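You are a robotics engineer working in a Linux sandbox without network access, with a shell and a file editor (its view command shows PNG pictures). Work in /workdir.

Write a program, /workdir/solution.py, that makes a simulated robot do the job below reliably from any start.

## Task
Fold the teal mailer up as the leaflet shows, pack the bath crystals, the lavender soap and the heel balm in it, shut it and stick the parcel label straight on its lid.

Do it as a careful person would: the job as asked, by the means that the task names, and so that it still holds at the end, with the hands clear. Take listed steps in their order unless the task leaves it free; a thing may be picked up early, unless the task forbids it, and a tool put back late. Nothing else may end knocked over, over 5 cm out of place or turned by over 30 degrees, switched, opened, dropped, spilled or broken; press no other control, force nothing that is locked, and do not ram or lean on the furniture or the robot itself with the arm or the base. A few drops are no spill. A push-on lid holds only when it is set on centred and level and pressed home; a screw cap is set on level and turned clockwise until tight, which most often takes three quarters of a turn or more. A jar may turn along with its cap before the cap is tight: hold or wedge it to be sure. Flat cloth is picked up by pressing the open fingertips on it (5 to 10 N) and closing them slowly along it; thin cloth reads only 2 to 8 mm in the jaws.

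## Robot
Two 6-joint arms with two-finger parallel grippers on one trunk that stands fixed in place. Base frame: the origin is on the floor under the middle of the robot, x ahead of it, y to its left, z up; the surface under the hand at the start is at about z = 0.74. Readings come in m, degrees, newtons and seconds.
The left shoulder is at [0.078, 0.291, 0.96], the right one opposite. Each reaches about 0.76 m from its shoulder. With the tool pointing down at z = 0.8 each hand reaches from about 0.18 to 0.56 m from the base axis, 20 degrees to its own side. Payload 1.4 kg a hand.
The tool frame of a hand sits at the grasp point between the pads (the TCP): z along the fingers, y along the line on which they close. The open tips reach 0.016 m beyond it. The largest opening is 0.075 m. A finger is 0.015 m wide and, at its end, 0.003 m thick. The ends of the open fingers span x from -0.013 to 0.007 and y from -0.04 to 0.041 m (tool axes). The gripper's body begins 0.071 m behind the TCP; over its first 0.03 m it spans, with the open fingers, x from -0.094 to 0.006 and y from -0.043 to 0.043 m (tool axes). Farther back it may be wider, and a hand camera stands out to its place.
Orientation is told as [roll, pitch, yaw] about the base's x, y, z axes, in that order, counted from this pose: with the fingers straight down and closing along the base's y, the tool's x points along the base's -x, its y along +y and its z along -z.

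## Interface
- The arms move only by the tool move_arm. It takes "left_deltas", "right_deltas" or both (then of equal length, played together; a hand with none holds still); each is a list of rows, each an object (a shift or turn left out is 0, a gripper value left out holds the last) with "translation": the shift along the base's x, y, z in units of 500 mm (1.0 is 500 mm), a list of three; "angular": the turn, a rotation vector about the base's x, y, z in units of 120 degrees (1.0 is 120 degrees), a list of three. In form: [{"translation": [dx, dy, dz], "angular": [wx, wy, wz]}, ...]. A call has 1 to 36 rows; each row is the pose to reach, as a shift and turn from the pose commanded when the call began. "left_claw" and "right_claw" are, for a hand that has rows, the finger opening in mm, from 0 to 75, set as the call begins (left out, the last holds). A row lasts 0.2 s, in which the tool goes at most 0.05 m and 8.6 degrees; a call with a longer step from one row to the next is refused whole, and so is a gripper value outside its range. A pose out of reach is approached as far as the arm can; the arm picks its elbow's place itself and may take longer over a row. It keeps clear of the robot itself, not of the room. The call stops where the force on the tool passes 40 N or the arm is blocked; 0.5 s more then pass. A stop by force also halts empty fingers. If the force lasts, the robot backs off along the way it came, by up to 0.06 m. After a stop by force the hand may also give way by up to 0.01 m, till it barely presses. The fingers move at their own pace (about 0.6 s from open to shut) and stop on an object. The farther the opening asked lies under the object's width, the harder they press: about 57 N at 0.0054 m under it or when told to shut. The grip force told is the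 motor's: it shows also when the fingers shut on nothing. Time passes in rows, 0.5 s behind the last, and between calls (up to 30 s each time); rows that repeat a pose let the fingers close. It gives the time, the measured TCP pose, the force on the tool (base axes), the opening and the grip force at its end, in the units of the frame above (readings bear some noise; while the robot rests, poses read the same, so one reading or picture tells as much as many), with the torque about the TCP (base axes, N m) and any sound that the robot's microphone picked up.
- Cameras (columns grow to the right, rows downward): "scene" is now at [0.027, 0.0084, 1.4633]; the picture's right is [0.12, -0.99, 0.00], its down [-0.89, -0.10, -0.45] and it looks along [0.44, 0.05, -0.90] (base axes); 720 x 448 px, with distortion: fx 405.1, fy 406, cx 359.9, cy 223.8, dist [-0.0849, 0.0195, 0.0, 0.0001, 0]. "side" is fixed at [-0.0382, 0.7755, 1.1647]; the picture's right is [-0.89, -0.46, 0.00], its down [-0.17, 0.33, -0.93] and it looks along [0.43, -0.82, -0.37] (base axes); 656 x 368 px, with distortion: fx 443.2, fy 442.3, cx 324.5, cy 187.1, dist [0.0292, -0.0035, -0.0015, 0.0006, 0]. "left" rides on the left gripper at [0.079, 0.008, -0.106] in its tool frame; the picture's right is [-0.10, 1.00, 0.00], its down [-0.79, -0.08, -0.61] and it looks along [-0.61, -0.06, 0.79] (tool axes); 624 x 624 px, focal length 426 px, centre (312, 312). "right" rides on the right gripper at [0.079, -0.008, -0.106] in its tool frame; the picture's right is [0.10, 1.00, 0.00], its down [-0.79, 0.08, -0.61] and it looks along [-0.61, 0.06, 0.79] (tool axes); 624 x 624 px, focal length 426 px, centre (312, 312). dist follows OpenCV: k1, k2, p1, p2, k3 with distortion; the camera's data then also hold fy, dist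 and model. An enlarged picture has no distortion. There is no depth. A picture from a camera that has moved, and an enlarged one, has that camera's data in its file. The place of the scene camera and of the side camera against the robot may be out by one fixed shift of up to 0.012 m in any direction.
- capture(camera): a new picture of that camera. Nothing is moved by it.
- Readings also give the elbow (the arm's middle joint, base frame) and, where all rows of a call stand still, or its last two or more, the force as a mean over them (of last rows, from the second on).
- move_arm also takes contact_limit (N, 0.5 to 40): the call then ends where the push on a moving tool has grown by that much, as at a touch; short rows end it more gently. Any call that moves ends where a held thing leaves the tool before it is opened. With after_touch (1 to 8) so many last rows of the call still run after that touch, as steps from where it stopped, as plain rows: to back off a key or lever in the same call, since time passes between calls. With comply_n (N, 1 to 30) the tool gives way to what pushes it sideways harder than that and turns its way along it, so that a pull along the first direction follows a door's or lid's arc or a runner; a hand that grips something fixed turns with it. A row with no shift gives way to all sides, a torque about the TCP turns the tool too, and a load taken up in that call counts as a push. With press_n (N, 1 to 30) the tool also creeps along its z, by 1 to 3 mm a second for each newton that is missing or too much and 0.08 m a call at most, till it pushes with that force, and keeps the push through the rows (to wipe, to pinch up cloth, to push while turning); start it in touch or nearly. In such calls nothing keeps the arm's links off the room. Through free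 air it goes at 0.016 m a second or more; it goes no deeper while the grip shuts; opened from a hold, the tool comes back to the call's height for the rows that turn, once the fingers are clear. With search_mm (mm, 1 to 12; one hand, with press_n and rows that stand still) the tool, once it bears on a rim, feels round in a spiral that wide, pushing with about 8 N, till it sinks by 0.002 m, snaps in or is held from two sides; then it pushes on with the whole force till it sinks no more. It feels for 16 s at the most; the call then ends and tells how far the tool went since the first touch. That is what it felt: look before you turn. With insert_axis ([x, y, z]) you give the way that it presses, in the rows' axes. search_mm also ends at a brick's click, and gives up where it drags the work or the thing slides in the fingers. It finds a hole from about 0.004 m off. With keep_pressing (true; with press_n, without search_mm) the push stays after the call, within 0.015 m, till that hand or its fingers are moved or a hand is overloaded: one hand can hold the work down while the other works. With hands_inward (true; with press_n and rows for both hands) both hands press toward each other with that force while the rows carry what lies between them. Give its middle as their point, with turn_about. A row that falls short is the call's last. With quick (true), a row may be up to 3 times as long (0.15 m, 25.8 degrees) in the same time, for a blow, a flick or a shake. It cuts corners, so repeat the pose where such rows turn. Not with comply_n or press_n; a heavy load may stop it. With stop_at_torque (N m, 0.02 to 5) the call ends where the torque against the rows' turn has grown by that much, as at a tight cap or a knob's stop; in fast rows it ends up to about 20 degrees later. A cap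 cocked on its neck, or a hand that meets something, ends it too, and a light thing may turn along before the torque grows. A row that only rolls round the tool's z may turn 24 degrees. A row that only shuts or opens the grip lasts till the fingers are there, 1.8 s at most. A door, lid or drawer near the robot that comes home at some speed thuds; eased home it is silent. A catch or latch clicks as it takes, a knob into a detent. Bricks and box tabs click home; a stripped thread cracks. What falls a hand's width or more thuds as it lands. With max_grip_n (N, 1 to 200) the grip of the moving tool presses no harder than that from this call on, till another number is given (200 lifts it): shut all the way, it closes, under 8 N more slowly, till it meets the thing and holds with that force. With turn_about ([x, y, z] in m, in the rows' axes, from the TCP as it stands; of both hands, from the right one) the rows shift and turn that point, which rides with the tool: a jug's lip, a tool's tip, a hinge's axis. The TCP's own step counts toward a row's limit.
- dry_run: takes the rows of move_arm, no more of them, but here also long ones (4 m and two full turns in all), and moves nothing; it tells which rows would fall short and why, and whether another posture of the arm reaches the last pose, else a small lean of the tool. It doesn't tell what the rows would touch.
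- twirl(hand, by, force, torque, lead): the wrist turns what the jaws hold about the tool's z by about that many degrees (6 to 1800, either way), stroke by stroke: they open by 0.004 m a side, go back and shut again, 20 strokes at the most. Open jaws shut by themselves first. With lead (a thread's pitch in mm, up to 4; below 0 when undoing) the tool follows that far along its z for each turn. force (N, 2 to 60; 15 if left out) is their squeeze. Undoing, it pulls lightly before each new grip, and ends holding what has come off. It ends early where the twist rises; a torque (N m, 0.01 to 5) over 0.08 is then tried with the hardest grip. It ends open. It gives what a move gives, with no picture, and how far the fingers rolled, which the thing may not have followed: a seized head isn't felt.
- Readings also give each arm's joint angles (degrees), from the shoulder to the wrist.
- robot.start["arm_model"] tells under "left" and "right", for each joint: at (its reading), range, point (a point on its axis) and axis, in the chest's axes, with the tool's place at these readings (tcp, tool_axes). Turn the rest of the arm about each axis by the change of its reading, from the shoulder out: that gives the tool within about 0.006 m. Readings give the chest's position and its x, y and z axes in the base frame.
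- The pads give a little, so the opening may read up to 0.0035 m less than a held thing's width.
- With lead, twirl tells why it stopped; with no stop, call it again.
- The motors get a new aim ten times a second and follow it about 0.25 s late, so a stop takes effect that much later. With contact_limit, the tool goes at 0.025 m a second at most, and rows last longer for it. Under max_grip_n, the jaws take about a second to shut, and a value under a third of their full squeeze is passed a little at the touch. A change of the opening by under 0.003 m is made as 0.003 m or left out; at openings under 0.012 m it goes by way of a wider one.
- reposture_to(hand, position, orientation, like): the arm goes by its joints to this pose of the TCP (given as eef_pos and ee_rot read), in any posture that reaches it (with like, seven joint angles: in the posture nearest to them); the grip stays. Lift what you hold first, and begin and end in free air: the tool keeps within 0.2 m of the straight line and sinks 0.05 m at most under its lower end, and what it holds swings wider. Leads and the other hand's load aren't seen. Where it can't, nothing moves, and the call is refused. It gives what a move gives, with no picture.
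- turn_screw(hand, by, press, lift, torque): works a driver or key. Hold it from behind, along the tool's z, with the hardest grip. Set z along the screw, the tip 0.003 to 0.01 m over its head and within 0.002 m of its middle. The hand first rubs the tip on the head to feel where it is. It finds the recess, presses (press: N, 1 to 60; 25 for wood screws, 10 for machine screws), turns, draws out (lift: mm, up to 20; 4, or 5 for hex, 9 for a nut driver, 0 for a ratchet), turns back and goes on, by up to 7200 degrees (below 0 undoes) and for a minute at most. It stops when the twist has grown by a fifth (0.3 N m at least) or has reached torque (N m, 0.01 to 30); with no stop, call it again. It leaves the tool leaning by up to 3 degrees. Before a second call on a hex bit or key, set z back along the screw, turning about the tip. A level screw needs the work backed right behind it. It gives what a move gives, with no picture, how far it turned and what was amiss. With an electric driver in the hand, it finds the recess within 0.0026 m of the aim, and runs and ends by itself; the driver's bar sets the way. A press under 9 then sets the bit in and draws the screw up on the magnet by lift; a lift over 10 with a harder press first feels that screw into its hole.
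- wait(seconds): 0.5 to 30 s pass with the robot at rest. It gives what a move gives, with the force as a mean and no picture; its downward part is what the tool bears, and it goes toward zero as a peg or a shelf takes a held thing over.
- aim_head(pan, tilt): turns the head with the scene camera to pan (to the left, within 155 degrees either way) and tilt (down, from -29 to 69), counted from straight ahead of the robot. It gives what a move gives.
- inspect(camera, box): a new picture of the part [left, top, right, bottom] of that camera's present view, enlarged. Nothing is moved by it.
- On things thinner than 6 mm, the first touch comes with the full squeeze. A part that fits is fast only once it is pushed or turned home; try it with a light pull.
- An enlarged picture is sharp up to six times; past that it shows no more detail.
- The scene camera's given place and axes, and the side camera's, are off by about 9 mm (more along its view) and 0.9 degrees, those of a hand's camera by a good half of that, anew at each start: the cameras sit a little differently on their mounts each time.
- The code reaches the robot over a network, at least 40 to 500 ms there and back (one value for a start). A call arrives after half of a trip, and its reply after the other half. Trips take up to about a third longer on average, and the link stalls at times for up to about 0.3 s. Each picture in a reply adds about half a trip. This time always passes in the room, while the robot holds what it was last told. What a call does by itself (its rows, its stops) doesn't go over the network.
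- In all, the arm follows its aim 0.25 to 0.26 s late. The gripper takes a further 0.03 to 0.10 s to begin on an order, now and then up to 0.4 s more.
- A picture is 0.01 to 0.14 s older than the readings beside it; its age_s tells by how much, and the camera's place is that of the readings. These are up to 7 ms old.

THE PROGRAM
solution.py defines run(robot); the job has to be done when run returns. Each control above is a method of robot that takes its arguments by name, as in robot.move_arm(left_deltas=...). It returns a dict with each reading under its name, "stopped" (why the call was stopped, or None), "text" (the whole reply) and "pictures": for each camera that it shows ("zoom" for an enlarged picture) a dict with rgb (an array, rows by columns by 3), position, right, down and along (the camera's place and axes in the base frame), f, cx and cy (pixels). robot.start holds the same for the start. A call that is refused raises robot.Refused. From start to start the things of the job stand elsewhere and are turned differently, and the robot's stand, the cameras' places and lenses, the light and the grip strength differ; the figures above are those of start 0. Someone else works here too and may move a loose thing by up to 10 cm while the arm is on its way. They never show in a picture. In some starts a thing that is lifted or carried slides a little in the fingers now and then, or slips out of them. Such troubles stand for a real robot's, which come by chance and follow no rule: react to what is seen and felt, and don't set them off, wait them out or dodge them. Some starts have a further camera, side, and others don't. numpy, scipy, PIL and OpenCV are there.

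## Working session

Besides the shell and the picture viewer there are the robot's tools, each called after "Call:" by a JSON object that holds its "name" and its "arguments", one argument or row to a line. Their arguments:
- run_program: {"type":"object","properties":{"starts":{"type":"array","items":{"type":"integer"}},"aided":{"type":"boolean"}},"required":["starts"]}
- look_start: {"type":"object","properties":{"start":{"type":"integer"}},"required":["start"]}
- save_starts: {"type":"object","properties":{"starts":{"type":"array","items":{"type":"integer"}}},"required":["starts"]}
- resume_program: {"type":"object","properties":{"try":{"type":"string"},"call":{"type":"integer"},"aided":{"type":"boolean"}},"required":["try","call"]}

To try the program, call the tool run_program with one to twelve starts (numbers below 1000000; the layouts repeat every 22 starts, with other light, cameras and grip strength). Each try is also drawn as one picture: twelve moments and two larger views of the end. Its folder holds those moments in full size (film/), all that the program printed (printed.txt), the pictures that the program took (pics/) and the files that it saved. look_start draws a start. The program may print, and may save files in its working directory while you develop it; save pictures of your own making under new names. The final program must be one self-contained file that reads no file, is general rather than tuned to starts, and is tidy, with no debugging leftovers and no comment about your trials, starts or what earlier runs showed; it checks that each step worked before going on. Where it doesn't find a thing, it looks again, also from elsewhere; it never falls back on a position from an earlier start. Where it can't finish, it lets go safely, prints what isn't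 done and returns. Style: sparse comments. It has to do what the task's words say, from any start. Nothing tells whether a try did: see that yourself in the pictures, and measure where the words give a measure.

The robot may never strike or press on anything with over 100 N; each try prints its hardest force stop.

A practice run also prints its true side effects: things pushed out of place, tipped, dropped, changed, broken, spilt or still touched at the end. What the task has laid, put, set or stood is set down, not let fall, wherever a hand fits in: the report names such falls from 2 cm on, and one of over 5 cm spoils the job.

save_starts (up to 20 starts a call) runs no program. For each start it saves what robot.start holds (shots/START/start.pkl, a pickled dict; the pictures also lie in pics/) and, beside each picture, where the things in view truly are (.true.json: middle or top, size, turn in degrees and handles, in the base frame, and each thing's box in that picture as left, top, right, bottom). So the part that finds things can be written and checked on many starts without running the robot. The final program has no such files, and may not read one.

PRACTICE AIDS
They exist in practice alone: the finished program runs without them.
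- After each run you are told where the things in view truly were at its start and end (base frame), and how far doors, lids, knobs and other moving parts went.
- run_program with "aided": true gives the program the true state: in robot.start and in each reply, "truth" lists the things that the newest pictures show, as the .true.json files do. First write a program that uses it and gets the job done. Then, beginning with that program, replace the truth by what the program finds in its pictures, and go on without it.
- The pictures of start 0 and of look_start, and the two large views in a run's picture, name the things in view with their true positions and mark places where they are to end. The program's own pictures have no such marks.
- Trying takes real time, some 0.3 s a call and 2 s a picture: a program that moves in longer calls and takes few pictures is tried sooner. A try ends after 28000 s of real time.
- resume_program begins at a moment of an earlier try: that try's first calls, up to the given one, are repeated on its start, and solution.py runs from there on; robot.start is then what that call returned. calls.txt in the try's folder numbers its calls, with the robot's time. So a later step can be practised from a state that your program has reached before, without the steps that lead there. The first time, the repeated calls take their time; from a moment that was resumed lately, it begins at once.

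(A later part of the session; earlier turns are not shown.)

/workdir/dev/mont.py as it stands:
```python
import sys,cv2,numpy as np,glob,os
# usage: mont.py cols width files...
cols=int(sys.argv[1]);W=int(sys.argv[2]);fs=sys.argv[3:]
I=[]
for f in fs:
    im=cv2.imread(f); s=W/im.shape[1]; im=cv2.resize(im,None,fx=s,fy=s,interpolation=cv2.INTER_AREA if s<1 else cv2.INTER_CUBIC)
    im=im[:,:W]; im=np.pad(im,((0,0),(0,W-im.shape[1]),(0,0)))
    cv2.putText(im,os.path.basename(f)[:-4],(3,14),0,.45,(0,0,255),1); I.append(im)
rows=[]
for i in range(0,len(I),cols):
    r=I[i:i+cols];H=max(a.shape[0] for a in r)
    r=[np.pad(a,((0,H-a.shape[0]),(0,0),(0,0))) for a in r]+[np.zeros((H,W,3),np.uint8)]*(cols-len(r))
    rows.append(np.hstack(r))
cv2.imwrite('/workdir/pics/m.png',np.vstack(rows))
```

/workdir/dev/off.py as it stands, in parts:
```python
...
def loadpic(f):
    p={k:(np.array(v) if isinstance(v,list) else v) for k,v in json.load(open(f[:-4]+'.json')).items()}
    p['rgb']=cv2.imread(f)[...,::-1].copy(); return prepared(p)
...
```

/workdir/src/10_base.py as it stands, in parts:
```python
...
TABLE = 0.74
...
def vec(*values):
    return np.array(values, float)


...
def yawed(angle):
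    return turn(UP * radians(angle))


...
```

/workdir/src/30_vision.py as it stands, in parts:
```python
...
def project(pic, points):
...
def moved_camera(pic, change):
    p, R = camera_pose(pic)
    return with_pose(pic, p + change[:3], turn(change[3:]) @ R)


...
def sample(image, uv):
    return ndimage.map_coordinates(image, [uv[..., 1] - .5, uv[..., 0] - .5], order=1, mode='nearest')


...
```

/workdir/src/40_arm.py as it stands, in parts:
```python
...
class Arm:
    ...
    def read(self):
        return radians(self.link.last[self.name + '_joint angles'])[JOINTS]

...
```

Call:
{"name": "resume_program", "arguments": {
  "try": "085_start0",
  "call": 466,
  "aided": true
}}

```text
start 0: the program ran to its end; ended at 1804 s after 375 calls; force stops 0; side effects: none; picture: runs/090_start0/film.png
truly, at the start (base frame, m): teal mailer middle [0.345, 0.034, 0.741], turned -94.0 degrees; bath crystals middle [0.48, 0.276, 0.748], turned -140.0 degrees; teal mailer inside top [0.349, 0.034, 0.743], turned -94.0 degrees; lavender soap middle [0.407, 0.4, 0.748], turned 60.0 degrees; heel balm middle [0.299, -0.25, 0.748], turned -10.0 degrees; parcel label middle [0.506, -0.308, 0.815], turned -117.0 degrees; teal mailer right front ear middle [0.249, -0.081, 0.741], turned to -0.0 degrees (shut 90.0, open 0.0); teal mailer right outer wall middle [0.338, -0.096, 0.741], turned to -0.0 degrees (shut 90.0, open 0.0); teal mailer right wall top middle [0.335, -0.13, 0.741], turned to 0.0 degrees (shut 90.0, open 0.0); teal mailer front wall middle [0.255, 0.04, 0.741], turned to 0.0 degrees (shut 90.0, open 0.0); teal mailer left front ear middle [0.264, 0.161, 0.741], turned to -0.0 degrees (shut 90.0, open 0.0); teal mailer left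 outer wall middle [0.353, 0.164, 0.741], turned to -0.0 degrees (shut 90.0, open 0.0); teal mailer right inner wall middle [0.333, -0.165, 0.741], turned to 0.0 degrees (shut 90.0, open 0.0); teal mailer left wall top middle [0.356, 0.199, 0.741], turned to 0.0 degrees (shut 90.0, open 0.0); teal mailer left inner wall middle [0.358, 0.233, 0.741], turned to 0.0 degrees (shut 90.0, open 0.0); teal mailer right back ear middle [0.427, -0.092, 0.741], turned to 0.0 degrees (shut 90.0, open 0.0)
truly, at the end (base frame, m): teal mailer middle [0.385, -0.005, 0.741], turned -90.0 degrees; bath crystals middle [0.392, 0.027, 0.751], turned 179.0 degrees; lavender soap middle [0.388, -0.04, 0.751], turned 0.0 degrees; heel balm middle [0.39, 0.023, 0.767], turned 1.0 degrees; parcel label middle [0.391, -0.023, 0.804], turned -89.0 degrees; label feeder middle [0.536, -0.324, 0.777], turned -117.0 degrees; teal mailer right wall top middle [0.386, -0.101, 0.805], turned to 89.5 degrees (shut 90.0, open 0.0); teal mailer left wall top middle [0.385, 0.09, 0.805], turned to 87.0 degrees (shut 90.0, open 0.0); teal mailer right front ear middle [0.353, -0.1, 0.772], turned to 89.5 degrees (shut 90.0, open 0.0); teal mailer left front ear middle [0.352, 0.09, 0.772], turned to 89.5 degrees (shut 90.0, open 0.0); teal mailer right outer wall middle [0.386, -0.104, 0.773], turned to 89.6 degrees (shut 90.0, open 0.0); teal mailer left outer wall middle [0.385, 0.093, 0.773], turned to 89.6 degrees (shut 90.0, open 0.0); teal mailer right inner wall middle [0.386, -0.097, 0.774], turned to 89.9 degrees (shut 90.0, open 0.0); teal mailer left inner wall middle [0.385, 0.086, 0.774], turned to 92.4 degrees (shut 90.0, open 0.0); teal mailer right lid wing middle [0.386, -0.09, 0.779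], turned to 94.6 degrees (shut 90.0, open 0.0); teal mailer left lid wing middle [0.386, 0.081, 0.779], turned to 91.7 degrees (shut 90.0, open 0.0)
truly, parts that move: teal mailer right front ear turns from 90 (shut) to 0 (open) degrees: -0 at the start, -0 to 89.7 on the way, 89.5 at the end; teal mailer right outer wall turns from 90 (shut) to 0 (open) degrees: -0 at the start, -0 to 90.1 on the way, 89.6 at the end; teal mailer right wall top turns from 90 (shut) to 0 (open) degrees: 0 at the start, 0 to 90.7 on the way, 89.5 at the end; teal mailer front wall turns from 90 (shut) to 0 (open) degrees: 0 at the start, 0 to 89.5 on the way, 89.4 at the end; teal mailer left front ear turns from 90 (shut) to 0 (open) degrees: -0 at the start, -0 to 89.5 on the way, 89.5 at the end; teal mailer left outer wall turns from 90 (shut) to 0 (open) degrees: -0 at the start, -0 to 90 on the way, 89.6 at the end; teal mailer right inner wall turns from 90 (shut) to 0 (open) degrees: 0 at the start, 0 to 89.9 on the way, 89.9 at the end; teal mailer left wall top turns from 90 (shut) to 0 (open) degrees: 0 at the start, 0 to 88.6 on the way, 87 at the end
8 F1,-2,1 w44.0  (336,3,5.0) lid=91 tuck=88
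748 l -22,3,130 at -23,5,126 F1,-1,0 w44.0  (336,3,5.0) lid=91 tuck=88
749 l -23,3,120 at -25,4,117 F0,-1,1 w62.0  (336,3,5.0) lid=91 tuck=88
750 l -21,3,108 at -23,4,105 F-1,-1,-1 w75.0  (336,3,5.0) lid=91 tuck=88
751 l -24,3,104 at -25,4,101 F1,-1,0 w75.0  (336,3,5.0) lid=91 tuck=88
752 l -20,3,97 at -20,2,99 F1,-2,-0 w75.0  (336,3,5.0) lid=91 tuck=88
753 l -16,3,94 at -16,4,93 F1,-1,-0 w75.0  (336,3,5.0) lid=91 tuck=88
754 l -13,3,91 at -13,4,90 F0,-1,-0 w68.0  (336,3,5.0) lid=91 tuck=88
755 l -11,3,89 at -12,4,89 F1,-0,0 w62.0  (336,3,5.0) lid=91 tuck=88
756 l -12,3,86 at -14,7,82 F1,-1,1 w62.0  (336,3,5.0) lid=91 tuck=88
757 l -13,3,82 at -14,5,80 F0,-1,-1 w62.0  (336,3,5.0) lid=91 tuck=88
758 l -13,3,78 at -15,5,75 F-1,-0,-0 w62.0  (336,3,5.0) lid=91 tuck=88
759 l -14,3,74 at -16,5,76 F1,-1,3 w62.0  (336,3,5.0) lid=91 tuck=88
760 l -14,3,71 at -16,5,76 F-1,1,8 w61.8  (336,3,5.0) lid=92 tuck=88
761 l -15,3,67 at -17,6,77 F-6,3,17 w61.8  (336,3,5.0) lid=92 tuck=88
762 l -25,3,76 at -21,3,70 F1,1,2 w64.7  (338,0,5.0) lid=91 tuck=88
763 l -32,3,79 at -36,9,69 F-1,2,-0 w74.8  (329,0,5.0) lid=91 tuck=88
764 l -33,3,74 at -37,8,67 F0,0,-0 w74.8  (329,0,5.0) lid=91 tuck=88
765 l -34,3,68 at -39,9,62 F-0,1,6 w74.8  (329,0,5.0) lid=91 tuck=88
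766 l -34,3,64 at -39,10,61 F-1,0,8 w74.6  (329,0,5.0) lid=91 tuck=88
767 l -34,3,63 at -37,10,60 F-3,2,15 w74.6  (329,0,5.0) lid=92 tuck=88
768 l -34,3,63 at -37,10,60 F-3,1,16 w74.6  (329,0,5.0) lid=92 tuck=88
769 l -34,3,63 at -36,10,62 F-1,1,6 w74.6  (329,0,5.0) lid=92 tuck=88
770 l -34,3,140 at -33,4,138 F1,-1,-1 w74.8  (329,0,5.0) lid=92 tuck=88
777 side [(np.float64(0.8284313725490197), np.float64(88.56304883456126)), (np.float64(0.8292682926829268), np.float64(88.61497750331218)), (np.float64(0.7813953488372093), np.float64(91.10245079424337))] 
780 angle lid 88.615 true 92.30424403317011 @(329,0,6)
CK close 780 | est (329,0,5.8) lid=91 tuck=89 wingL=94 wingR=96 | true (329,0,5.0) lid=92 wingL=92
825 observe (385,-5,0.7)  0.825 0.932 TRUE (385,-5,0.0) lid=92 wingL=92 wingR=95 
840 observe (385,-5,0.7)  0.825 0.927 TRUE (385,-5,0.0) lid=92 wingL=92 wingR=95 
841 label 0.003 -0.018 0.589 
CK stick 841 | est (385,-5,0.7) lid=91 tuck=89 wingL=94 wingR=96 | true (385,-5,0.0) lid=92 wingL=92 wingR=95
   T bath crystals [ 7. 32. 11.] 178 0
   T lavender soap [  2. -35.  11.] -1 0
   T heel balm [ 5. 28. 27.] 0 0
   T parcel label [  6. -18.  64.] -90 2
DONE 841 t=1802 real 861
```

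```bash
cd /workdir; head -75 runs/090_start0/printed.txt | cut -c1-170
```

```text
486 in box bath crystals 0 1.000 -1.000 
490 pick bath crystals [0.5185 0.4087 0.74  ] 13.057 [-0.001   0.0038  0.    ] 13.334 
507 in box bath crystals 1018 0.007 0.059 
508 in box lavender soap 0 1.000 -1.000 
512 pick lavender soap [0.4033 0.3998 0.74  ] 60.158 [ 0.0057 -0.036   0.    ] 58.676 
512 TROUBLE the lavender soap is not where it was (393,-1,0.0) 
518 in box lavender soap 0 1.000 -1.000 
522 pick lavender soap [0.4138 0.3027 0.74  ] 60.301 [-0.0015  0.0032  0.    ] 60.061 
540 in box lavender soap 792 -0.056 -0.008 
541 in box heel balm 0 1.000 -1.000 
545 pick heel balm [ 0.4108 -0.4038  0.74  ] 163.625 [-0.0019 -0.0004  0.    ] 162.722 
562 in box heel balm 765 0.007 0.049 
CK pack 562 | est (393,-1,0.4)  | true (393,-1,0.0) 
   T bath crystals [ 2. 32. 11.] 180 0
   T lavender soap [  1. -33.  11.] -1 0
   T heel balm [-1. 28. 27.] 1 0
   T parcel label [ 111. -308.   75.] -117 0
562 angle wingL 0.396 true 0.4 @(393,-1,0)
596 angle wingL 94.000 true 93.6 @(390,-1,1)
596 angle wingR 0.138 true 0.5 @(390,-1,1)
628 angle wingR 96.000 true 95.0 @(388,-3,2)
628 angle tuck 1.575 true None @(389,-3,2)
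663 angle tuck 78.000 true None @(389,-3,1)
663 angle lid -12.324 true -13.895141733616171 @(389,-3,1)
682 angle lid 20.503 true 19.376581581424873 @(377,-2,3)
682 angle lid 20.483 true 19.376581581424873 @(377,-2,3)
CK tilt 682 | est (377,-2,3.3) lid=20 tuck=78 wingL=94 wingR=96 | true (377,-3,3.0) lid=19 wingL=92 wingR=95
683 l 15,3,200 at 15,5,201 F-3,2,-1 w44.0  (377,-3,3.0) lid=18 tuck=72
684 l 15,3,182 at 14,2,183 F2,-2,1 w44.0  (377,-3,3.0) lid=18 tuck=72
685 l 9,3,164 at 7,4,162 F2,-2,2 w44.0  (377,-3,3.0) lid=22 tuck=87
686 l -3,3,154 at -5,5,153 F2,-2,2 w44.0  (377,-3,3.0) lid=29 tuck=87
687 l -13,3,143 at -13,5,143 F-1,-0,2 w44.0  (377,-3,3.0) lid=35 tuck=88
688 l -22,3,130 at -22,4,130 F2,-1,2 w44.0  (377,-3,3.0) lid=41 tuck=91
689 l -23,3,120 at -20,3,123 F-1,2,2 w62.3  (377,-3,3.0) lid=39 tuck=91
690 l -21,3,108 at -16,2,115 F0,0,4 w75.0  (377,-3,3.0) lid=35 tuck=97
691 l -24,3,104 at -16,1,110 F1,-0,4 w75.0  (376,-2,3.0) lid=36 tuck=100
692 l -20,3,97 at -17,-0,104 F1,-1,5 w75.0  (376,-2,3.0) lid=39 tuck=103
693 l -16,3,94 at -13,0,99 F1,-2,4 w71.3  (376,-2,3.0) lid=40 tuck=110
694 l -13,3,91 at -9,1,96 F1,0,5 w66.4  (375,-3,3.0) lid=39 tuck=117
695 l -11,3,89 at -3,-1,94 F1,-0,3 w62.3  (373,-4,3.0) lid=33 tuck=122
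696 l -12,3,86 at -2,-1,91 F1,0,3 w62.5  (369,-4,4.0) lid=28 tuck=117
697 l -13,3,82 at 2,-1,92 F-0,1,2 w63.1 stopped in row 1 (left hand): the held thing left the tool; the commanded pose is now the measured one (368,-4,4.0) lid=25 tuck=10
698 l -13,3,82 at -4,-1,89 F1,0,6 w60.7  (365,-4,4.0) lid=25 tuck=108
699 l -13,3,78 at -4,-2,88 F2,-1,8 w60.7  (365,-4,4.0) lid=28 tuck=108
700 l -14,3,74 at -6,-2,85 F2,-1,8 w60.7  (365,-4,4.0) lid=31 tuck=108
701 l -14,3,71 at -7,-2,82 F1,1,11 w60.7  (365,-4,4.0) lid=34 tuck=108
702 l -15,3,67 at -8,-2,79 F-1,-0,8 w60.7  (365,-4,4.0) lid=37 tuck=108
703 l -25,3,76 at -6,-1,88 F-0,1,8 w64.5  (365,-4,4.0) lid=25 tuck=96
704 l -32,3,79 at -8,-1,92 F1,1,11 w75.0  (365,-4,4.0) lid=20 tuck=82
705 l -33,3,74 at -7,-2,92 F1,1,16 w75.0  (365,-4,4.0) lid=19 tuck=81
706 l -34,3,68 at -8,-2,91 F-1,3,20 w75.0  (365,-4,4.0) lid=20 tuck=81
707 l -34,3,64 at -7,-3,90 F-2,3,21 w75.0  (365,-4,4.0 tilt1) lid=23 tuck=81
708 l -34,3,63 at -0,-1,84 F-0,4,22 w75.0  (366,-4,4.0 tilt11) lid=35 tuck=81
709 l -34,3,63 at 7,-2,82 F2,3,20 w75.0  (368,-4,4.0 tilt17) lid=43 tuck=80
710 l -34,3,63 at 6,-4,88 F-0,2,12 w75.0  (367,-4,3.0 tilt12) lid=37 tuck=80
711 l -34,3,140 at -37,4,137 F-2,1,-1 w75.0  (347,-1,4.0) lid=22 tuck=74
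714 angle lid 24.036 true 23.03301763837183 @(347,-1,5)
CK tilt714 714 | est (347,-1,4.6) lid=24 tuck=78 wingL=94 wingR=96 | true (347,-1,4.0) lid=23 wingL=92 wingR=95
715 l 9,3,200 at 10,6,200 F-1,2,-2 w44.0  (347,-1,4.0) lid=22 tuck=74
716 l 9,3,178 at 8,4,177 F1,-0,1 w44.0  (347,-1,4.0) lid=22 tuck=74
717 l 3,3,159 at -2,5,159 F2,-1,2 w44.0  (347,-1,4.0) lid=26 tuck=81
718 l -11,3,145 at -14,5,144 F1,-0,2 w44.0  (347,-1,4.0) lid=35 tuck=85
719 l -22,3,130 at -24,4,130 F1,-1,2 w44.0  (347,-1,4.0) lid=43 tuck=88
720 l -23,3,120 at -22,3,120 F-1,2,2 w62.3  (347,-1,4.0) lid=41 tuck=91
721 l -21,3,108 at -19,2,110 F-0,0,2 w75.0  (347,-1,4.0) lid=41 tuck=96
722 l -24,3,104 at -20,0,105 F1,-2,2 w75.0  (347,-1,4.0) lid=43 tuck=100
723 l -20,3,97 at -20,0,101 F1,-0,2 w75.0  (347,-1,4.0) lid=46 tuck=102
724 l -16,3,94 at -18,1,95 F0,-1,3 w71.3  (347,-1,4.0) lid=49 tuck=108
725 l -13,3,91 at -15,2,91 F1,1,2 w66.2  (345,-1,4.0) lid=51 tuck=116
726 l -11,3,89 at -11,2,90 F-1,1,2 w59.8  (344,-1,5.0) lid=49 tuck=125
727 l -12,3,86 at -12,2,88 F0,-2,5 w60.3  (344,-1,5.0) lid=50 tuck=126
728 l -13,3,82 at -12,2,85 F-0,-0,5 w60.3  (344,-1,5.0) lid=54 tuck=126
729 l -13,3,78 at -14,2,80 F-1,0,5 w60.3  (344,-1,5.0) lid=56 tuck=126
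730 l -14,3,74 at -14,3,77 F-1,-1,6 w60.3  (344,-1,5.0) lid=60 tuck=126
731 l -14,3,71 at -15,3,74 F-1,-1,5 w60.5  (344,-1,5.0) lid=63 tuck=126
```

View /workdir/runs/090_start0/film.png

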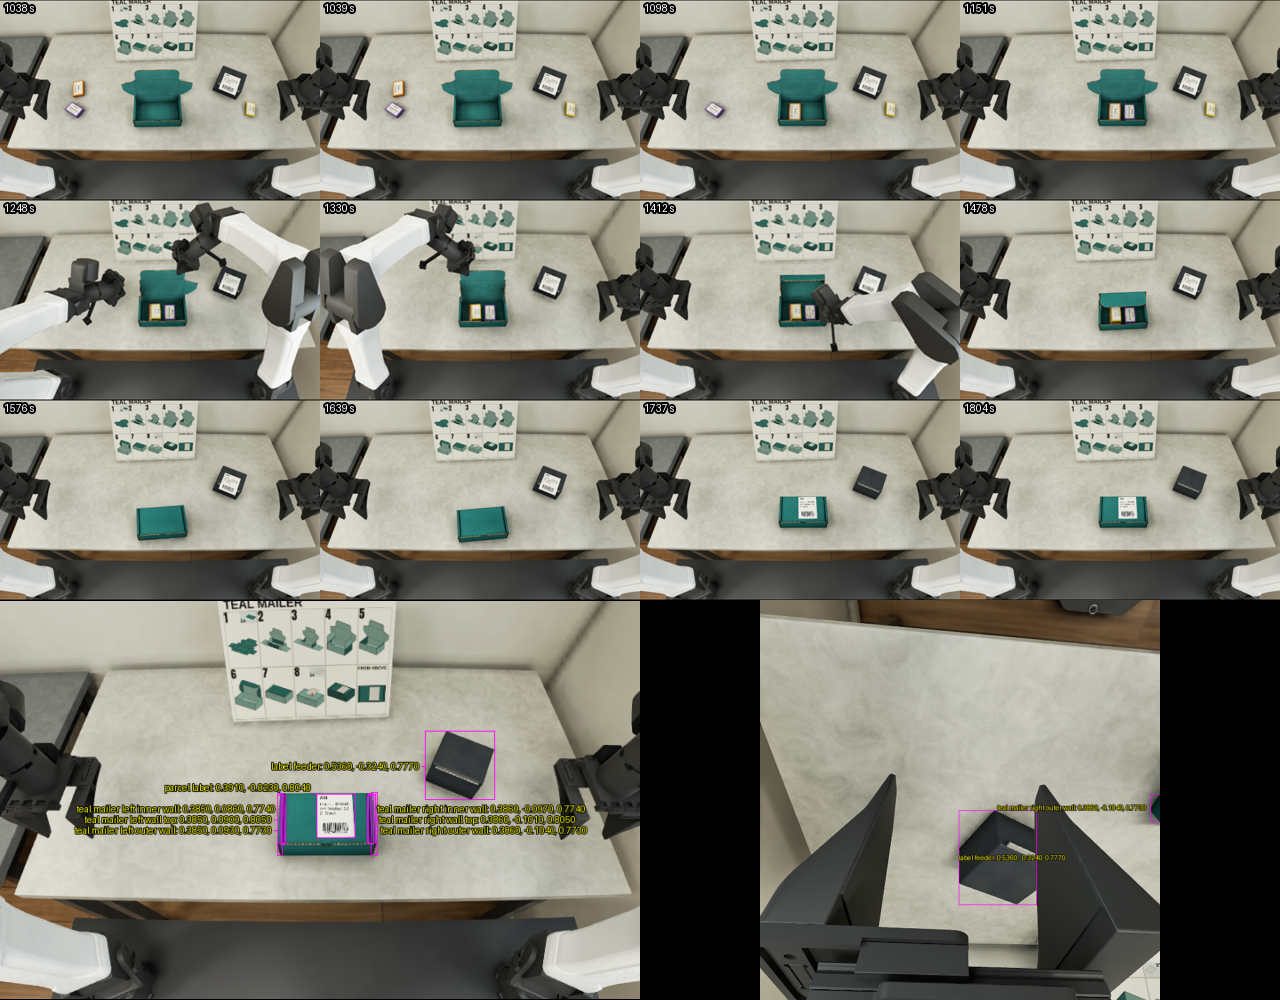

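```bash
cd /workdir; sed -n 76,100p runs/090_start0/printed.txt | cut -c1-170; echo; grep -n "lid=" runs/087_start0/printed.txt | sed -n 1,60p | cut -c1-110
```

```text
732 l -15,3,67 at -16,3,69 F-2,-0,6 w60.5  (344,-1,5.0) lid=66 tuck=126
733 l -25,3,76 at -18,3,77 F0,-0,4 w62.3  (344,-1,5.0) lid=63 tuck=122
734 l -32,3,79 at -23,2,78 F0,1,4 w75.0  (344,0,5.0) lid=64 tuck=105
735 l -33,3,74 at -27,2,74 F2,-1,5 w75.0  (344,-1,5.0) lid=72 tuck=102
736 l -34,3,68 at -38,6,62 F2,0,4 w75.0  (336,3,5.0) lid=89 tuck=90
737 l -34,3,64 at -38,6,60 F1,1,8 w75.0  (336,3,5.0) lid=91 tuck=88
738 l -34,3,63 at -38,5,60 F-0,0,12 w75.0  (336,3,5.0) lid=91 tuck=88
739 l -34,3,63 at -38,6,60 F0,-1,12 w75.0  (336,3,5.0) lid=91 tuck=88
740 l -34,3,63 at -36,5,62 F0,2,1 w75.0  (336,3,5.0) lid=91 tuck=88
741 l -34,3,140 at -37,3,140 F-0,0,-0 w75.0  (336,3,5.0) lid=91 tuck=88
744 angle lid 30.991 true 92.28338589100707 @(336,4,5)
CK tilt744 744 | est (336,4,4.9) lid=31 tuck=78 wingL=94 wingR=96 | true (336,3,5.0) lid=92 wingL=92
745 l -2,3,200 at -1,5,200 F-0,0,-0 w44.0  (336,3,5.0) lid=91 tuck=88
746 l -2,3,168 at -3,4,170 F1,0,0 w44.0  (336,3,5.0) lid=91 tuck=88
747 l -8,3,149 at -9,6,148 F1,-2,1 w44.0  (336,3,5.0) lid=91 tuck=88
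748 l -22,3,130 at -23,5,126 F1,-1,0 w44.0  (336,3,5.0) lid=91 tuck=88
749 l -23,3,120 at -25,4,117 F0,-1,1 w62.0  (336,3,5.0) lid=91 tuck=88
750 l -21,3,108 at -23,4,105 F-1,-1,-1 w75.0  (336,3,5.0) lid=91 tuck=88
751 l -24,3,104 at -25,4,101 F1,-1,0 w75.0  (336,3,5.0) lid=91 tuck=88
752 l -20,3,97 at -20,2,99 F1,-2,-0 w75.0  (336,3,5.0) lid=91 tuck=88
753 l -16,3,94 at -16,4,93 F1,-1,-0 w75.0  (336,3,5.0) lid=91 tuck=88
754 l -13,3,91 at -13,4,90 F0,-1,-0 w68.0  (336,3,5.0) lid=91 tuck=88
755 l -11,3,89 at -12,4,89 F1,-0,0 w62.0  (336,3,5.0) lid=91 tuck=88
756 l -12,3,86 at -14,7,82 F1,-1,1 w62.0  (336,3,5.0) lid=91 tuck=88
757 l -13,3,82 at -14,5,80 F0,-1,-1 w62.0  (336,3,5.0) lid=91 tuck=88

1:686 l -112,424,215 at -113,424,215 F-1,0,-1 w75.0  (391,-2,1.0) lid=-13
2:687 l 114,10,215 at 113,11,216 F-2,3,-2 w0.0  (391,-2,1.0) lid=-14 tuck=73
3:688 l 114,10,170 at 115,9,168 F-2,1,-0 w0.0  (391,-2,1.0) lid=-14 tuck=73
4:689 l 85,10,165 at 87,11,164 F2,-1,2 w0.0  (391,-2,1.0) lid=-6 tuck=73
6:691 l 50,10,162 at 50,10,161 F2,-1,2 w0.0  (391,-2,1.0) lid=12 tuck=73
7:692 l 33,10,156 at 32,11,153 F3,-1,2 w0.0  (391,-2,1.0) lid=22 tuck=73
8:693 l 17,10,148 at 20,11,148 F1,-1,2 w0.0  (390,-2,1.0) lid=29 tuck=73
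9:694 l 3,10,138 at 7,11,141 F2,-0,3 w0.0  (389,-2,1.0) lid=36 tuck=73
10:695 l -9,10,125 at -8,8,127 F0,0,1 w0.0  (365,-2,3.0) lid=35 tuck=73
11:697 l 46,10,164 at 47,12,162 F-2,2,-0 w0.0  (363,-2,3.0) lid=16 tuck=73
12:698 l 46,10,210 at 45,11,207 F-1,1,-1 w0.0  (363,-2,3.0) lid=16 tuck=73
14:CK tilt 701 | est (363,-2,3.3) lid=18 tuck=78 | true (363,-2,3.0) lid=17 tuck=73
15:702 l 20,3,200 at 19,5,202 F-1,0,-1 w43.6  (363,-2,3.0) lid=16 tuck=73
16:703 l 20,3,185 at 19,4,185 F1,-0,1 w43.6  (363,-2,3.0) lid=16 tuck=73
17:704 l 13,3,167 at 11,4,168 F0,-1,2 w43.6  (363,-2,3.0) lid=18 tuck=84
18:705 l 3,3,159 at 1,4,158 F0,-1,2 w43.6  (363,-2,3.0) lid=25 tuck=88
19:706 l -6,3,150 at -7,4,150 F2,-1,3 w43.6  (363,-2,3.0) lid=30 tuck=88
20:707 l -15,3,141 at -14,4,140 F1,-1,3 w43.6  (363,-2,3.0) lid=36 tuck=90
21:708 l -22,3,130 at -21,3,133 F0,-1,2 w43.6  (363,-2,3.0) lid=40 tuck=91
22:709 l -23,3,120 at -19,2,121 F-0,1,2 w62.0  (363,-2,3.0) lid=39 tuck=94
23:710 l -21,3,108 at -19,1,111 F1,-1,2 w75.0  (363,-2,3.0) lid=40 tuck=97
24:711 l -24,3,104 at -20,-0,105 F2,-1,2 w75.0  (363,-2,3.0) lid=43 tuck=100
25:712 l -20,3,97 at -20,0,100 F1,-2,3 w75.0  (363,-2,3.0) lid=46 tuck=102
26:713 l -16,3,94 at -17,1,94 F2,-2,3 w71.3  (363,-2,3.0) lid=49 tuck=108
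27:714 l -13,3,91 at -16,1,90 F2,-2,4 w66.9  (362,-2,3.0) lid=52 tuck=114
28:715 l -11,3,89 at -12,3,88 F1,-2,5 w62.9  (361,-2,3.0) lid=52 tuck=122
29:716 l -12,3,86 at -11,4,85 F1,-2,4 w61.6  (359,-2,3.0) lid=52 tuck=126
30:717 l -13,3,82 at -12,4,82 F0,-1,6 w61.8  (359,-2,3.0) lid=55 tuck=126
31:718 l -13,3,78 at -14,4,78 F0,-2,5 w61.8  (359,-2,3.0) lid=59 tuck=126
32:719 l -14,3,74 at -14,4,75 F-0,-1,6 w61.8  (359,-2,3.0) lid=61 tuck=126
33:720 l -35,3,83 at -25,6,83 F0,0,3 w75.0  (353,0,3.0) lid=52 tuck=113
34:721 l -37,3,77 at -28,4,81 F1,-1,6 w75.0  (353,0,3.0) lid=54 tuck=113
35:722 l -38,3,71 at -33,4,71 F1,-0,5 w75.0  (353,0,3.0) lid=70 tuck=105
36:723 l -39,3,65 at -35,4,65 F1,-1,6 w75.0  (353,0,3.0) lid=79 tuck=99
37:724 l -40,3,60 at -36,3,63 F0,0,13 w75.0  (353,0,3.0) lid=80 tuck=98
38:725 l -40,3,58 at -36,4,62 F-1,1,18 w75.0  (353,0,3.0) lid=80 tuck=98
39:726 l -40,3,58 at -36,4,62 F-0,0,18 w75.0  (353,0,3.0) lid=81 tuck=98
40:727 l -40,3,58 at -33,3,64 F-2,2,6 w75.0  (353,0,3.0) lid=81 tuck=98
41:728 l -40,3,140 at -37,6,139 F-0,-0,-0 w74.8  (353,0,3.0) lid=80 tuck=98
43:CK shut 731 | est (353,0,3.7) lid=93 tuck=78 | true (353,0,3.0) lid=81
```

```bash
cd /workdir; cat dev/off.py; ls runs/090_start0/pics | grep png | tail -32 | tr '\n' ' '; cat src/30_vision.py
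```

```text
# offline access to the solution's code
import glob
for _f in sorted(glob.glob('/workdir/src/[1-8]*.py')): exec(compile(open(_f).read(),_f,'exec'))
exec(open('/workdir/dev/devrun.py').read())
class FakeRobot:
    def __init__(s,n=0): s.start=pickle.load(open('/workdir/shots/%d/start.pkl'%n,'rb'))
def loadpic(f):
    p={k:(np.array(v) if isinstance(v,list) else v) for k,v in json.load(open(f[:-4]+'.json')).items()}
    p['rgb']=cv2.imread(f)[...,::-1].copy(); return prepared(p)
def alltruth(n):
    T={}
    for f in glob.glob(f'/workdir/shots/{n}/pics/*.true.json'):
        for t in json.load(open(f))['things']: T[t['name']]=t
    return T
def overlay(state,pic):
    im=pic['rgb'].copy()
    for name,(R,t) in placed(state).items():
        P=np.c_[PANELS[name][3],np.zeros(len(PANELS[name][3]))]@R.T+t
        if ((P-pic['position'])@pic['along']).min()<.02: continue
        cv2.polylines(im,[np.round((project(pic,P)-.5)*8).astype(np.int32)],True,(255,0,0),1,cv2.LINE_AA,3)
    return im
549_left.png 565_scene.png 566_zoom.png 567_zoom.png 568_zoom.png 571_left.png 576_scene.png 577_zoom.png 578_zoom.png 581_left.png 598_scene.png 599_zoom.png 600_zoom.png 601_zoom.png 604_right.png 620_scene.png 621_zoom.png 656_scene.png 689_scene.png 725_scene.png 744_scene.png 776_scene.png 806_scene.png 835_scene.png 839_left.png 843_scene.png 844_zoom.png 857_scene.png 858_zoom.png 887_scene.png 902_scene.png 903_zoom.png 

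CELL = .004
GRID = np.mgrid[10:230, -165:166].transpose(1, 2, 0) * CELL
def project(pic, points):
    d = np.asarray(points, float) - pic['position']
    depth = np.maximum(d @ pic['along'], 1e-3)
    x, y = d @ pic['right'] / depth, d @ pic['down'] / depth
    if 'dist' in pic:
        k1, k2, p1, p2, k3 = pic['dist']
        r = x * x + y * y
        gain = 1 + k1 * r + k2 * r ** 2 + k3 * r ** 3
        x, y = x * gain + 2 * p1 * x * y + p2 * (r + 2 * x * x), y * gain + p1 * (r + 2 * y * y) + 2 * p2 * x * y
    return np.stack([pic['f'] * x + pic['cx'], pic.get('fy', pic['f']) * y + pic['cy']], -1)


def camera_pose(pic):
    return np.array(pic['position']), np.c_[pic['right'], pic['down'], pic['along']]


def with_pose(pic, p, R):
    return dict(pic, position=p, right=R[:, 0], down=R[:, 1], along=R[:, 2])


def moved_camera(pic, change):
    p, R = camera_pose(pic)
    return with_pose(pic, p + change[:3], turn(change[3:]) @ R)


def prepared(pic):
    """The picture with its teal strength and teal mask."""
    rgb = cv2.GaussianBlur(pic['rgb'].astype(np.float32), (0, 0), .7)
    r, g, b = rgb[..., 0], rgb[..., 1], rgb[..., 2]
    mask = (g > 1.45 * r + 6) & (b > 1.25 * r + 4) & (g > .75 * b) & (b > .65 * g)
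    return dict(pic, teal=np.minimum(g, 1.15 * b) - r, mask=mask.astype(np.float32))


def sample(image, uv):
    return ndimage.map_coordinates(image, [uv[..., 1] - .5, uv[..., 0] - .5], order=1, mode='nearest')


def plan_view(pic, image, height=TABLE):
    """A map of a level plane, on the cells of GRID."""
    uv = project(pic, np.dstack([GRID, np.full(GRID.shape[:2], height)])).astype(np.float32) - .5
    return cv2.remap(image, uv[..., 0], uv[..., 1], cv2.INTER_LINEAR)


def match_mailer(pic, state, yaws):
    """Rough place of the mailer in a picture, and the share of its outline's area that speaks for it."""
    votes, eye, half, best = plan_view(pic, 2 * pic['mask'] - 1), pic['position'], 90, (0, state)
    for yaw in yaws:
        stencil = np.zeros((2 * half + 1, 2 * half + 1), np.uint8)
        for name, (R, t) in placed({**state, 'yaw': yaw}).items():
            rays = PANELS[name][3] @ R[:, :2].T + t - eye
            corners = ((eye + rays * (TABLE - eye[2]) / rays[:, 2:])[:, :2] - (state['x'], state['y'])) / CELL + half
            cv2.fillPoly(stencil, [np.round(corners[:, ::-1] * 8).astype(np.int32)], 1, shift=3)
        weights = 2.0 * stencil - cv2.dilate(stencil, np.ones((13, 13), np.uint8))
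        score = cv2.filter2D(votes, -1, weights.astype(np.float32), borderType=cv2.BORDER_CONSTANT) / abs(weights).sum()
        if score.max() > best[0]:
            x, y = GRID.reshape(-1, 2)[score.argmax()]
            best = (score.max(), {**state, 'x': x, 'y': y, 'yaw': yaw})
    return best


def overlap(pic, state):
    """How well the mailer's silhouette and the teal patch that it lies on cover each other."""
    model = np.zeros(pic['mask'].shape, np.uint8)
    for name, (R, t) in placed(state).items():
        cv2.fillPoly(model, [np.round((project(pic, PANELS[name][3] @ R[:, :2].T + t) - .5) * 8).astype(np.int32)], 1, shift=3)
    teal = cv2.morphologyEx((pic['mask'] > .5).astype(np.uint8), cv2.MORPH_CLOSE, np.ones((5, 5), np.uint8))
    patches = ndimage.label(ndimage.binary_fill_holes(teal))[0]
    patch = patches == np.bincount(patches[model > 0], minlength=2)[1:].argmax() + 1
    return (patch & (model > 0)).sum() / max((patch | (model > 0)).sum(), 1)


def gauge(pic, state, name, angles):
    """The crease angle at which the panel's cut edges lie best on the brown lines of the picture."""
    scores, eye = [], pic['position']
    for angle in angles:
        frames = placed({**state, name: angle})
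        R, t = frames[name]
        points, normals = CUTS[name][0] @ R.T + t, CUTS[name][1] @ R.T
        sight = (eye - points) / norm(eye - points, axis=1)[:, None]
        across = np.cross(np.cross(R[:, 2], normals), sight)
        across *= CARD * 1.3 / norm(across, axis=1)[:, None]
        mid, *beside = (sample(pic['teal'], project(pic, points + across * k)) for k in (0, -1, 1))
        ridge = np.clip((np.mean(beside, 0) - mid) / (np.max(beside, 0).clip(0) + 15), 0, 1)
        seen = ((normals * sight).sum(1) > .3) & (ray_hits(frames, eye, points, name) > .995)
        scores.append(ridge[seen].sum() / (seen.sum() + 5))
    scores = ndimage.gaussian_filter1d(scores, 1)
    return angles[scores.argmax()], scores.max()


def outline(state, pic):
    """The mailer's outline in a picture: panel, points on it, pixels and outward normals."""
    frames, eye = placed(state), pic['position']
    corner = np.array(pic['rgb'].shape[1::-1]) - 4
    for name, (R, t) in frames.items():
        local, normals = RIMS[name]
        local = local + UP * np.sign((eye - t) @ R[:, 2]) * CARD / 2
        points, normals = local @ R.T + t, normals @ R.T
        tangents = np.cross(R[:, 2], normals)
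        outward = np.cross(tangents, points - eye)
        outward /= norm(outward, axis=1)[:, None]
        facing = (outward * normals).sum(1)
        outward *= np.sign(facing)[:, None]
        uv = project(pic, points)
        ok = ((points - eye) @ pic['along'] > .03) & (uv > 4).all(1) & (uv < corner).all(1) & (abs(facing) > .12)
        ok &= ray_hits(frames, eye, points, name) > .995
        for gap in (.0015, .005):
            ok &= np.isinf(ray_hits(frames, eye, points + outward * gap))
        if ok.any():
            n = (project(pic, points + tangents * .001) - uv)[:, ::-1] * (1, -1)
            sign = np.sign(((project(pic, points + outward * .001) - uv) * n).sum(1))
            yield name, local[ok], uv[ok], (n * (sign / (norm(n, axis=1) + 1e-9))[:, None])[ok]


def find_edges(pic, uv, normals, reach):
    """The nearest fall from teal to something else along each normal."""
    steps = np.arange(-reach - 4, reach + 4.01, .5)
    line = uv[:, None] + steps[:, None] * normals[:, None]
    teal, mask = sample(pic['teal'], line), sample(pic['mask'], line)
    fall = teal[:, 6:-10] - teal[:, 10:-6]
    good = (mask[:, 2:-14] > .5) & (mask[:, 16:] < .5) & (fall > 6) & (fall > .25 * teal[:, 2:-14])
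    good[:, 1:-1] &= (fall[:, 1:-1] >= fall[:, :-2]) & (fall[:, 1:-1] > fall[:, 2:])
    good[:, [0, -1]] = False
    at, row = steps[8:-8], np.arange(len(uv))
    k = np.where(good, abs(at), 1e9).argmin(1).clip(1, len(at) - 2)
    a, b, c = fall[row, k - 1], fall[row, k], fall[row, k + 1]
    offset = at[k] + .25 * (a - c) / np.minimum(a - 2 * b + c, -1e-6)
    return uv + offset[:, None] * normals, good.any(1)


def fit_outline(views, start, sigma, reaches=(24, 16, 10, 6, 4, 3)):
    """Lay the outlines of views(x) = [(state, pic), ...] on teal edges: x, covariance, share that fits."""
    start, sigma = np.array(start, float), np.array(sigma, float)
    x = start.copy()
    for reach in reaches:
        seen, total = [], 0
        for state, pic in views(x):
            seen.append([])
            for name, local, uv, normals in outline(state, pic):
                found, ok = find_edges(pic, uv, normals, reach)
                seen[-1].append((name, local[ok], found[ok], normals[ok]))
                total += len(uv)

        def misses(x):
            parts = [np.zeros(0)]
            for (state, pic), edges in zip(views(x), seen):
                frames = placed(state)
                for name, local, found, normals in edges:
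                    R, t = frames[name]
                    parts.append(((project(pic, local @ R.T + t) - found) * normals).sum(1))
            return np.concatenate(parts)

        miss = misses(x)
        J = np.array([(misses(x + d * sigma * 1e-3) - miss) * 1e3 for d in np.eye(len(x))]).T
        step = np.zeros(len(x))
        for _ in range(6):
            weight = .25 / (1 + ((miss + J @ step) / max(.7, reach / 4)) ** 2) ** 2
            H = (J.T * weight) @ J + np.eye(len(x))
            step = -np.linalg.solve(H, (J.T * weight) @ miss + (x - start) / sigma)
        x = x + step * sigma
    return x, np.linalg.inv(H) * np.outer(sigma, sigma), (abs(miss + J @ step) < 1.5).sum() / max(total, 60)


def eye_over_blank(pic, state, reaches):
    """The camera's pose in the flat blank's frame, the weights of its errors, and the share that fits."""
    change, cov, share = fit_outline(lambda x: [(state, moved_camera(pic, x))], np.zeros(6), [.03] * 3 + [.08] * 3, reaches)
    p, R = camera_pose(moved_camera(pic, change))
    frame = yawed(state['yaw'])
    both = np.kron(np.eye(2), frame)
    cov = both.T @ cov @ both + np.diag([.0012 ** 2] * 3 + [.003 ** 2] * 3)
    return frame.T @ (p - vec(state['x'], state['y'], TABLE)), frame.T @ R, np.linalg.cholesky(np.linalg.inv(cov)).T, share
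```

```bash
cd /workdir; cat > dev/t.py <<'EOF'
exec(open('/workdir/dev/off.py').read())
d=pickle.load(open('runs/090_start0/ck_close.pkl','rb'))[0]; he=d['head_error']
for f,st in (('725',(389,-3,1)),('744',(377,-2,3)),('776',(347,-1,4)),('806',(336,3,5)),('835',(329,0,5))):
    pic=moved_camera(loadpic('runs/090_start0/pics/%s_scene.png'%f),he)
    P=vec(st[0]/1e3,st[1]/1e3,TABLE)+vec(*[(u,v,.065) for u in np.arange(-.045,.05,.003) for v in np.arange(-.07,.07,.003)])@yawed(st[2]).T
    print(f,sample(pic['mask'],project(pic,P)).mean())
EOF
python dev/t.py; python dev/mont.py 3 430 runs/090_start0/pics/{776_scene,806_scene,839_left}.png
```

```text
725 0.5054756
744 0.4881005
776 0.6290557
806 1.0
835 1.0
```

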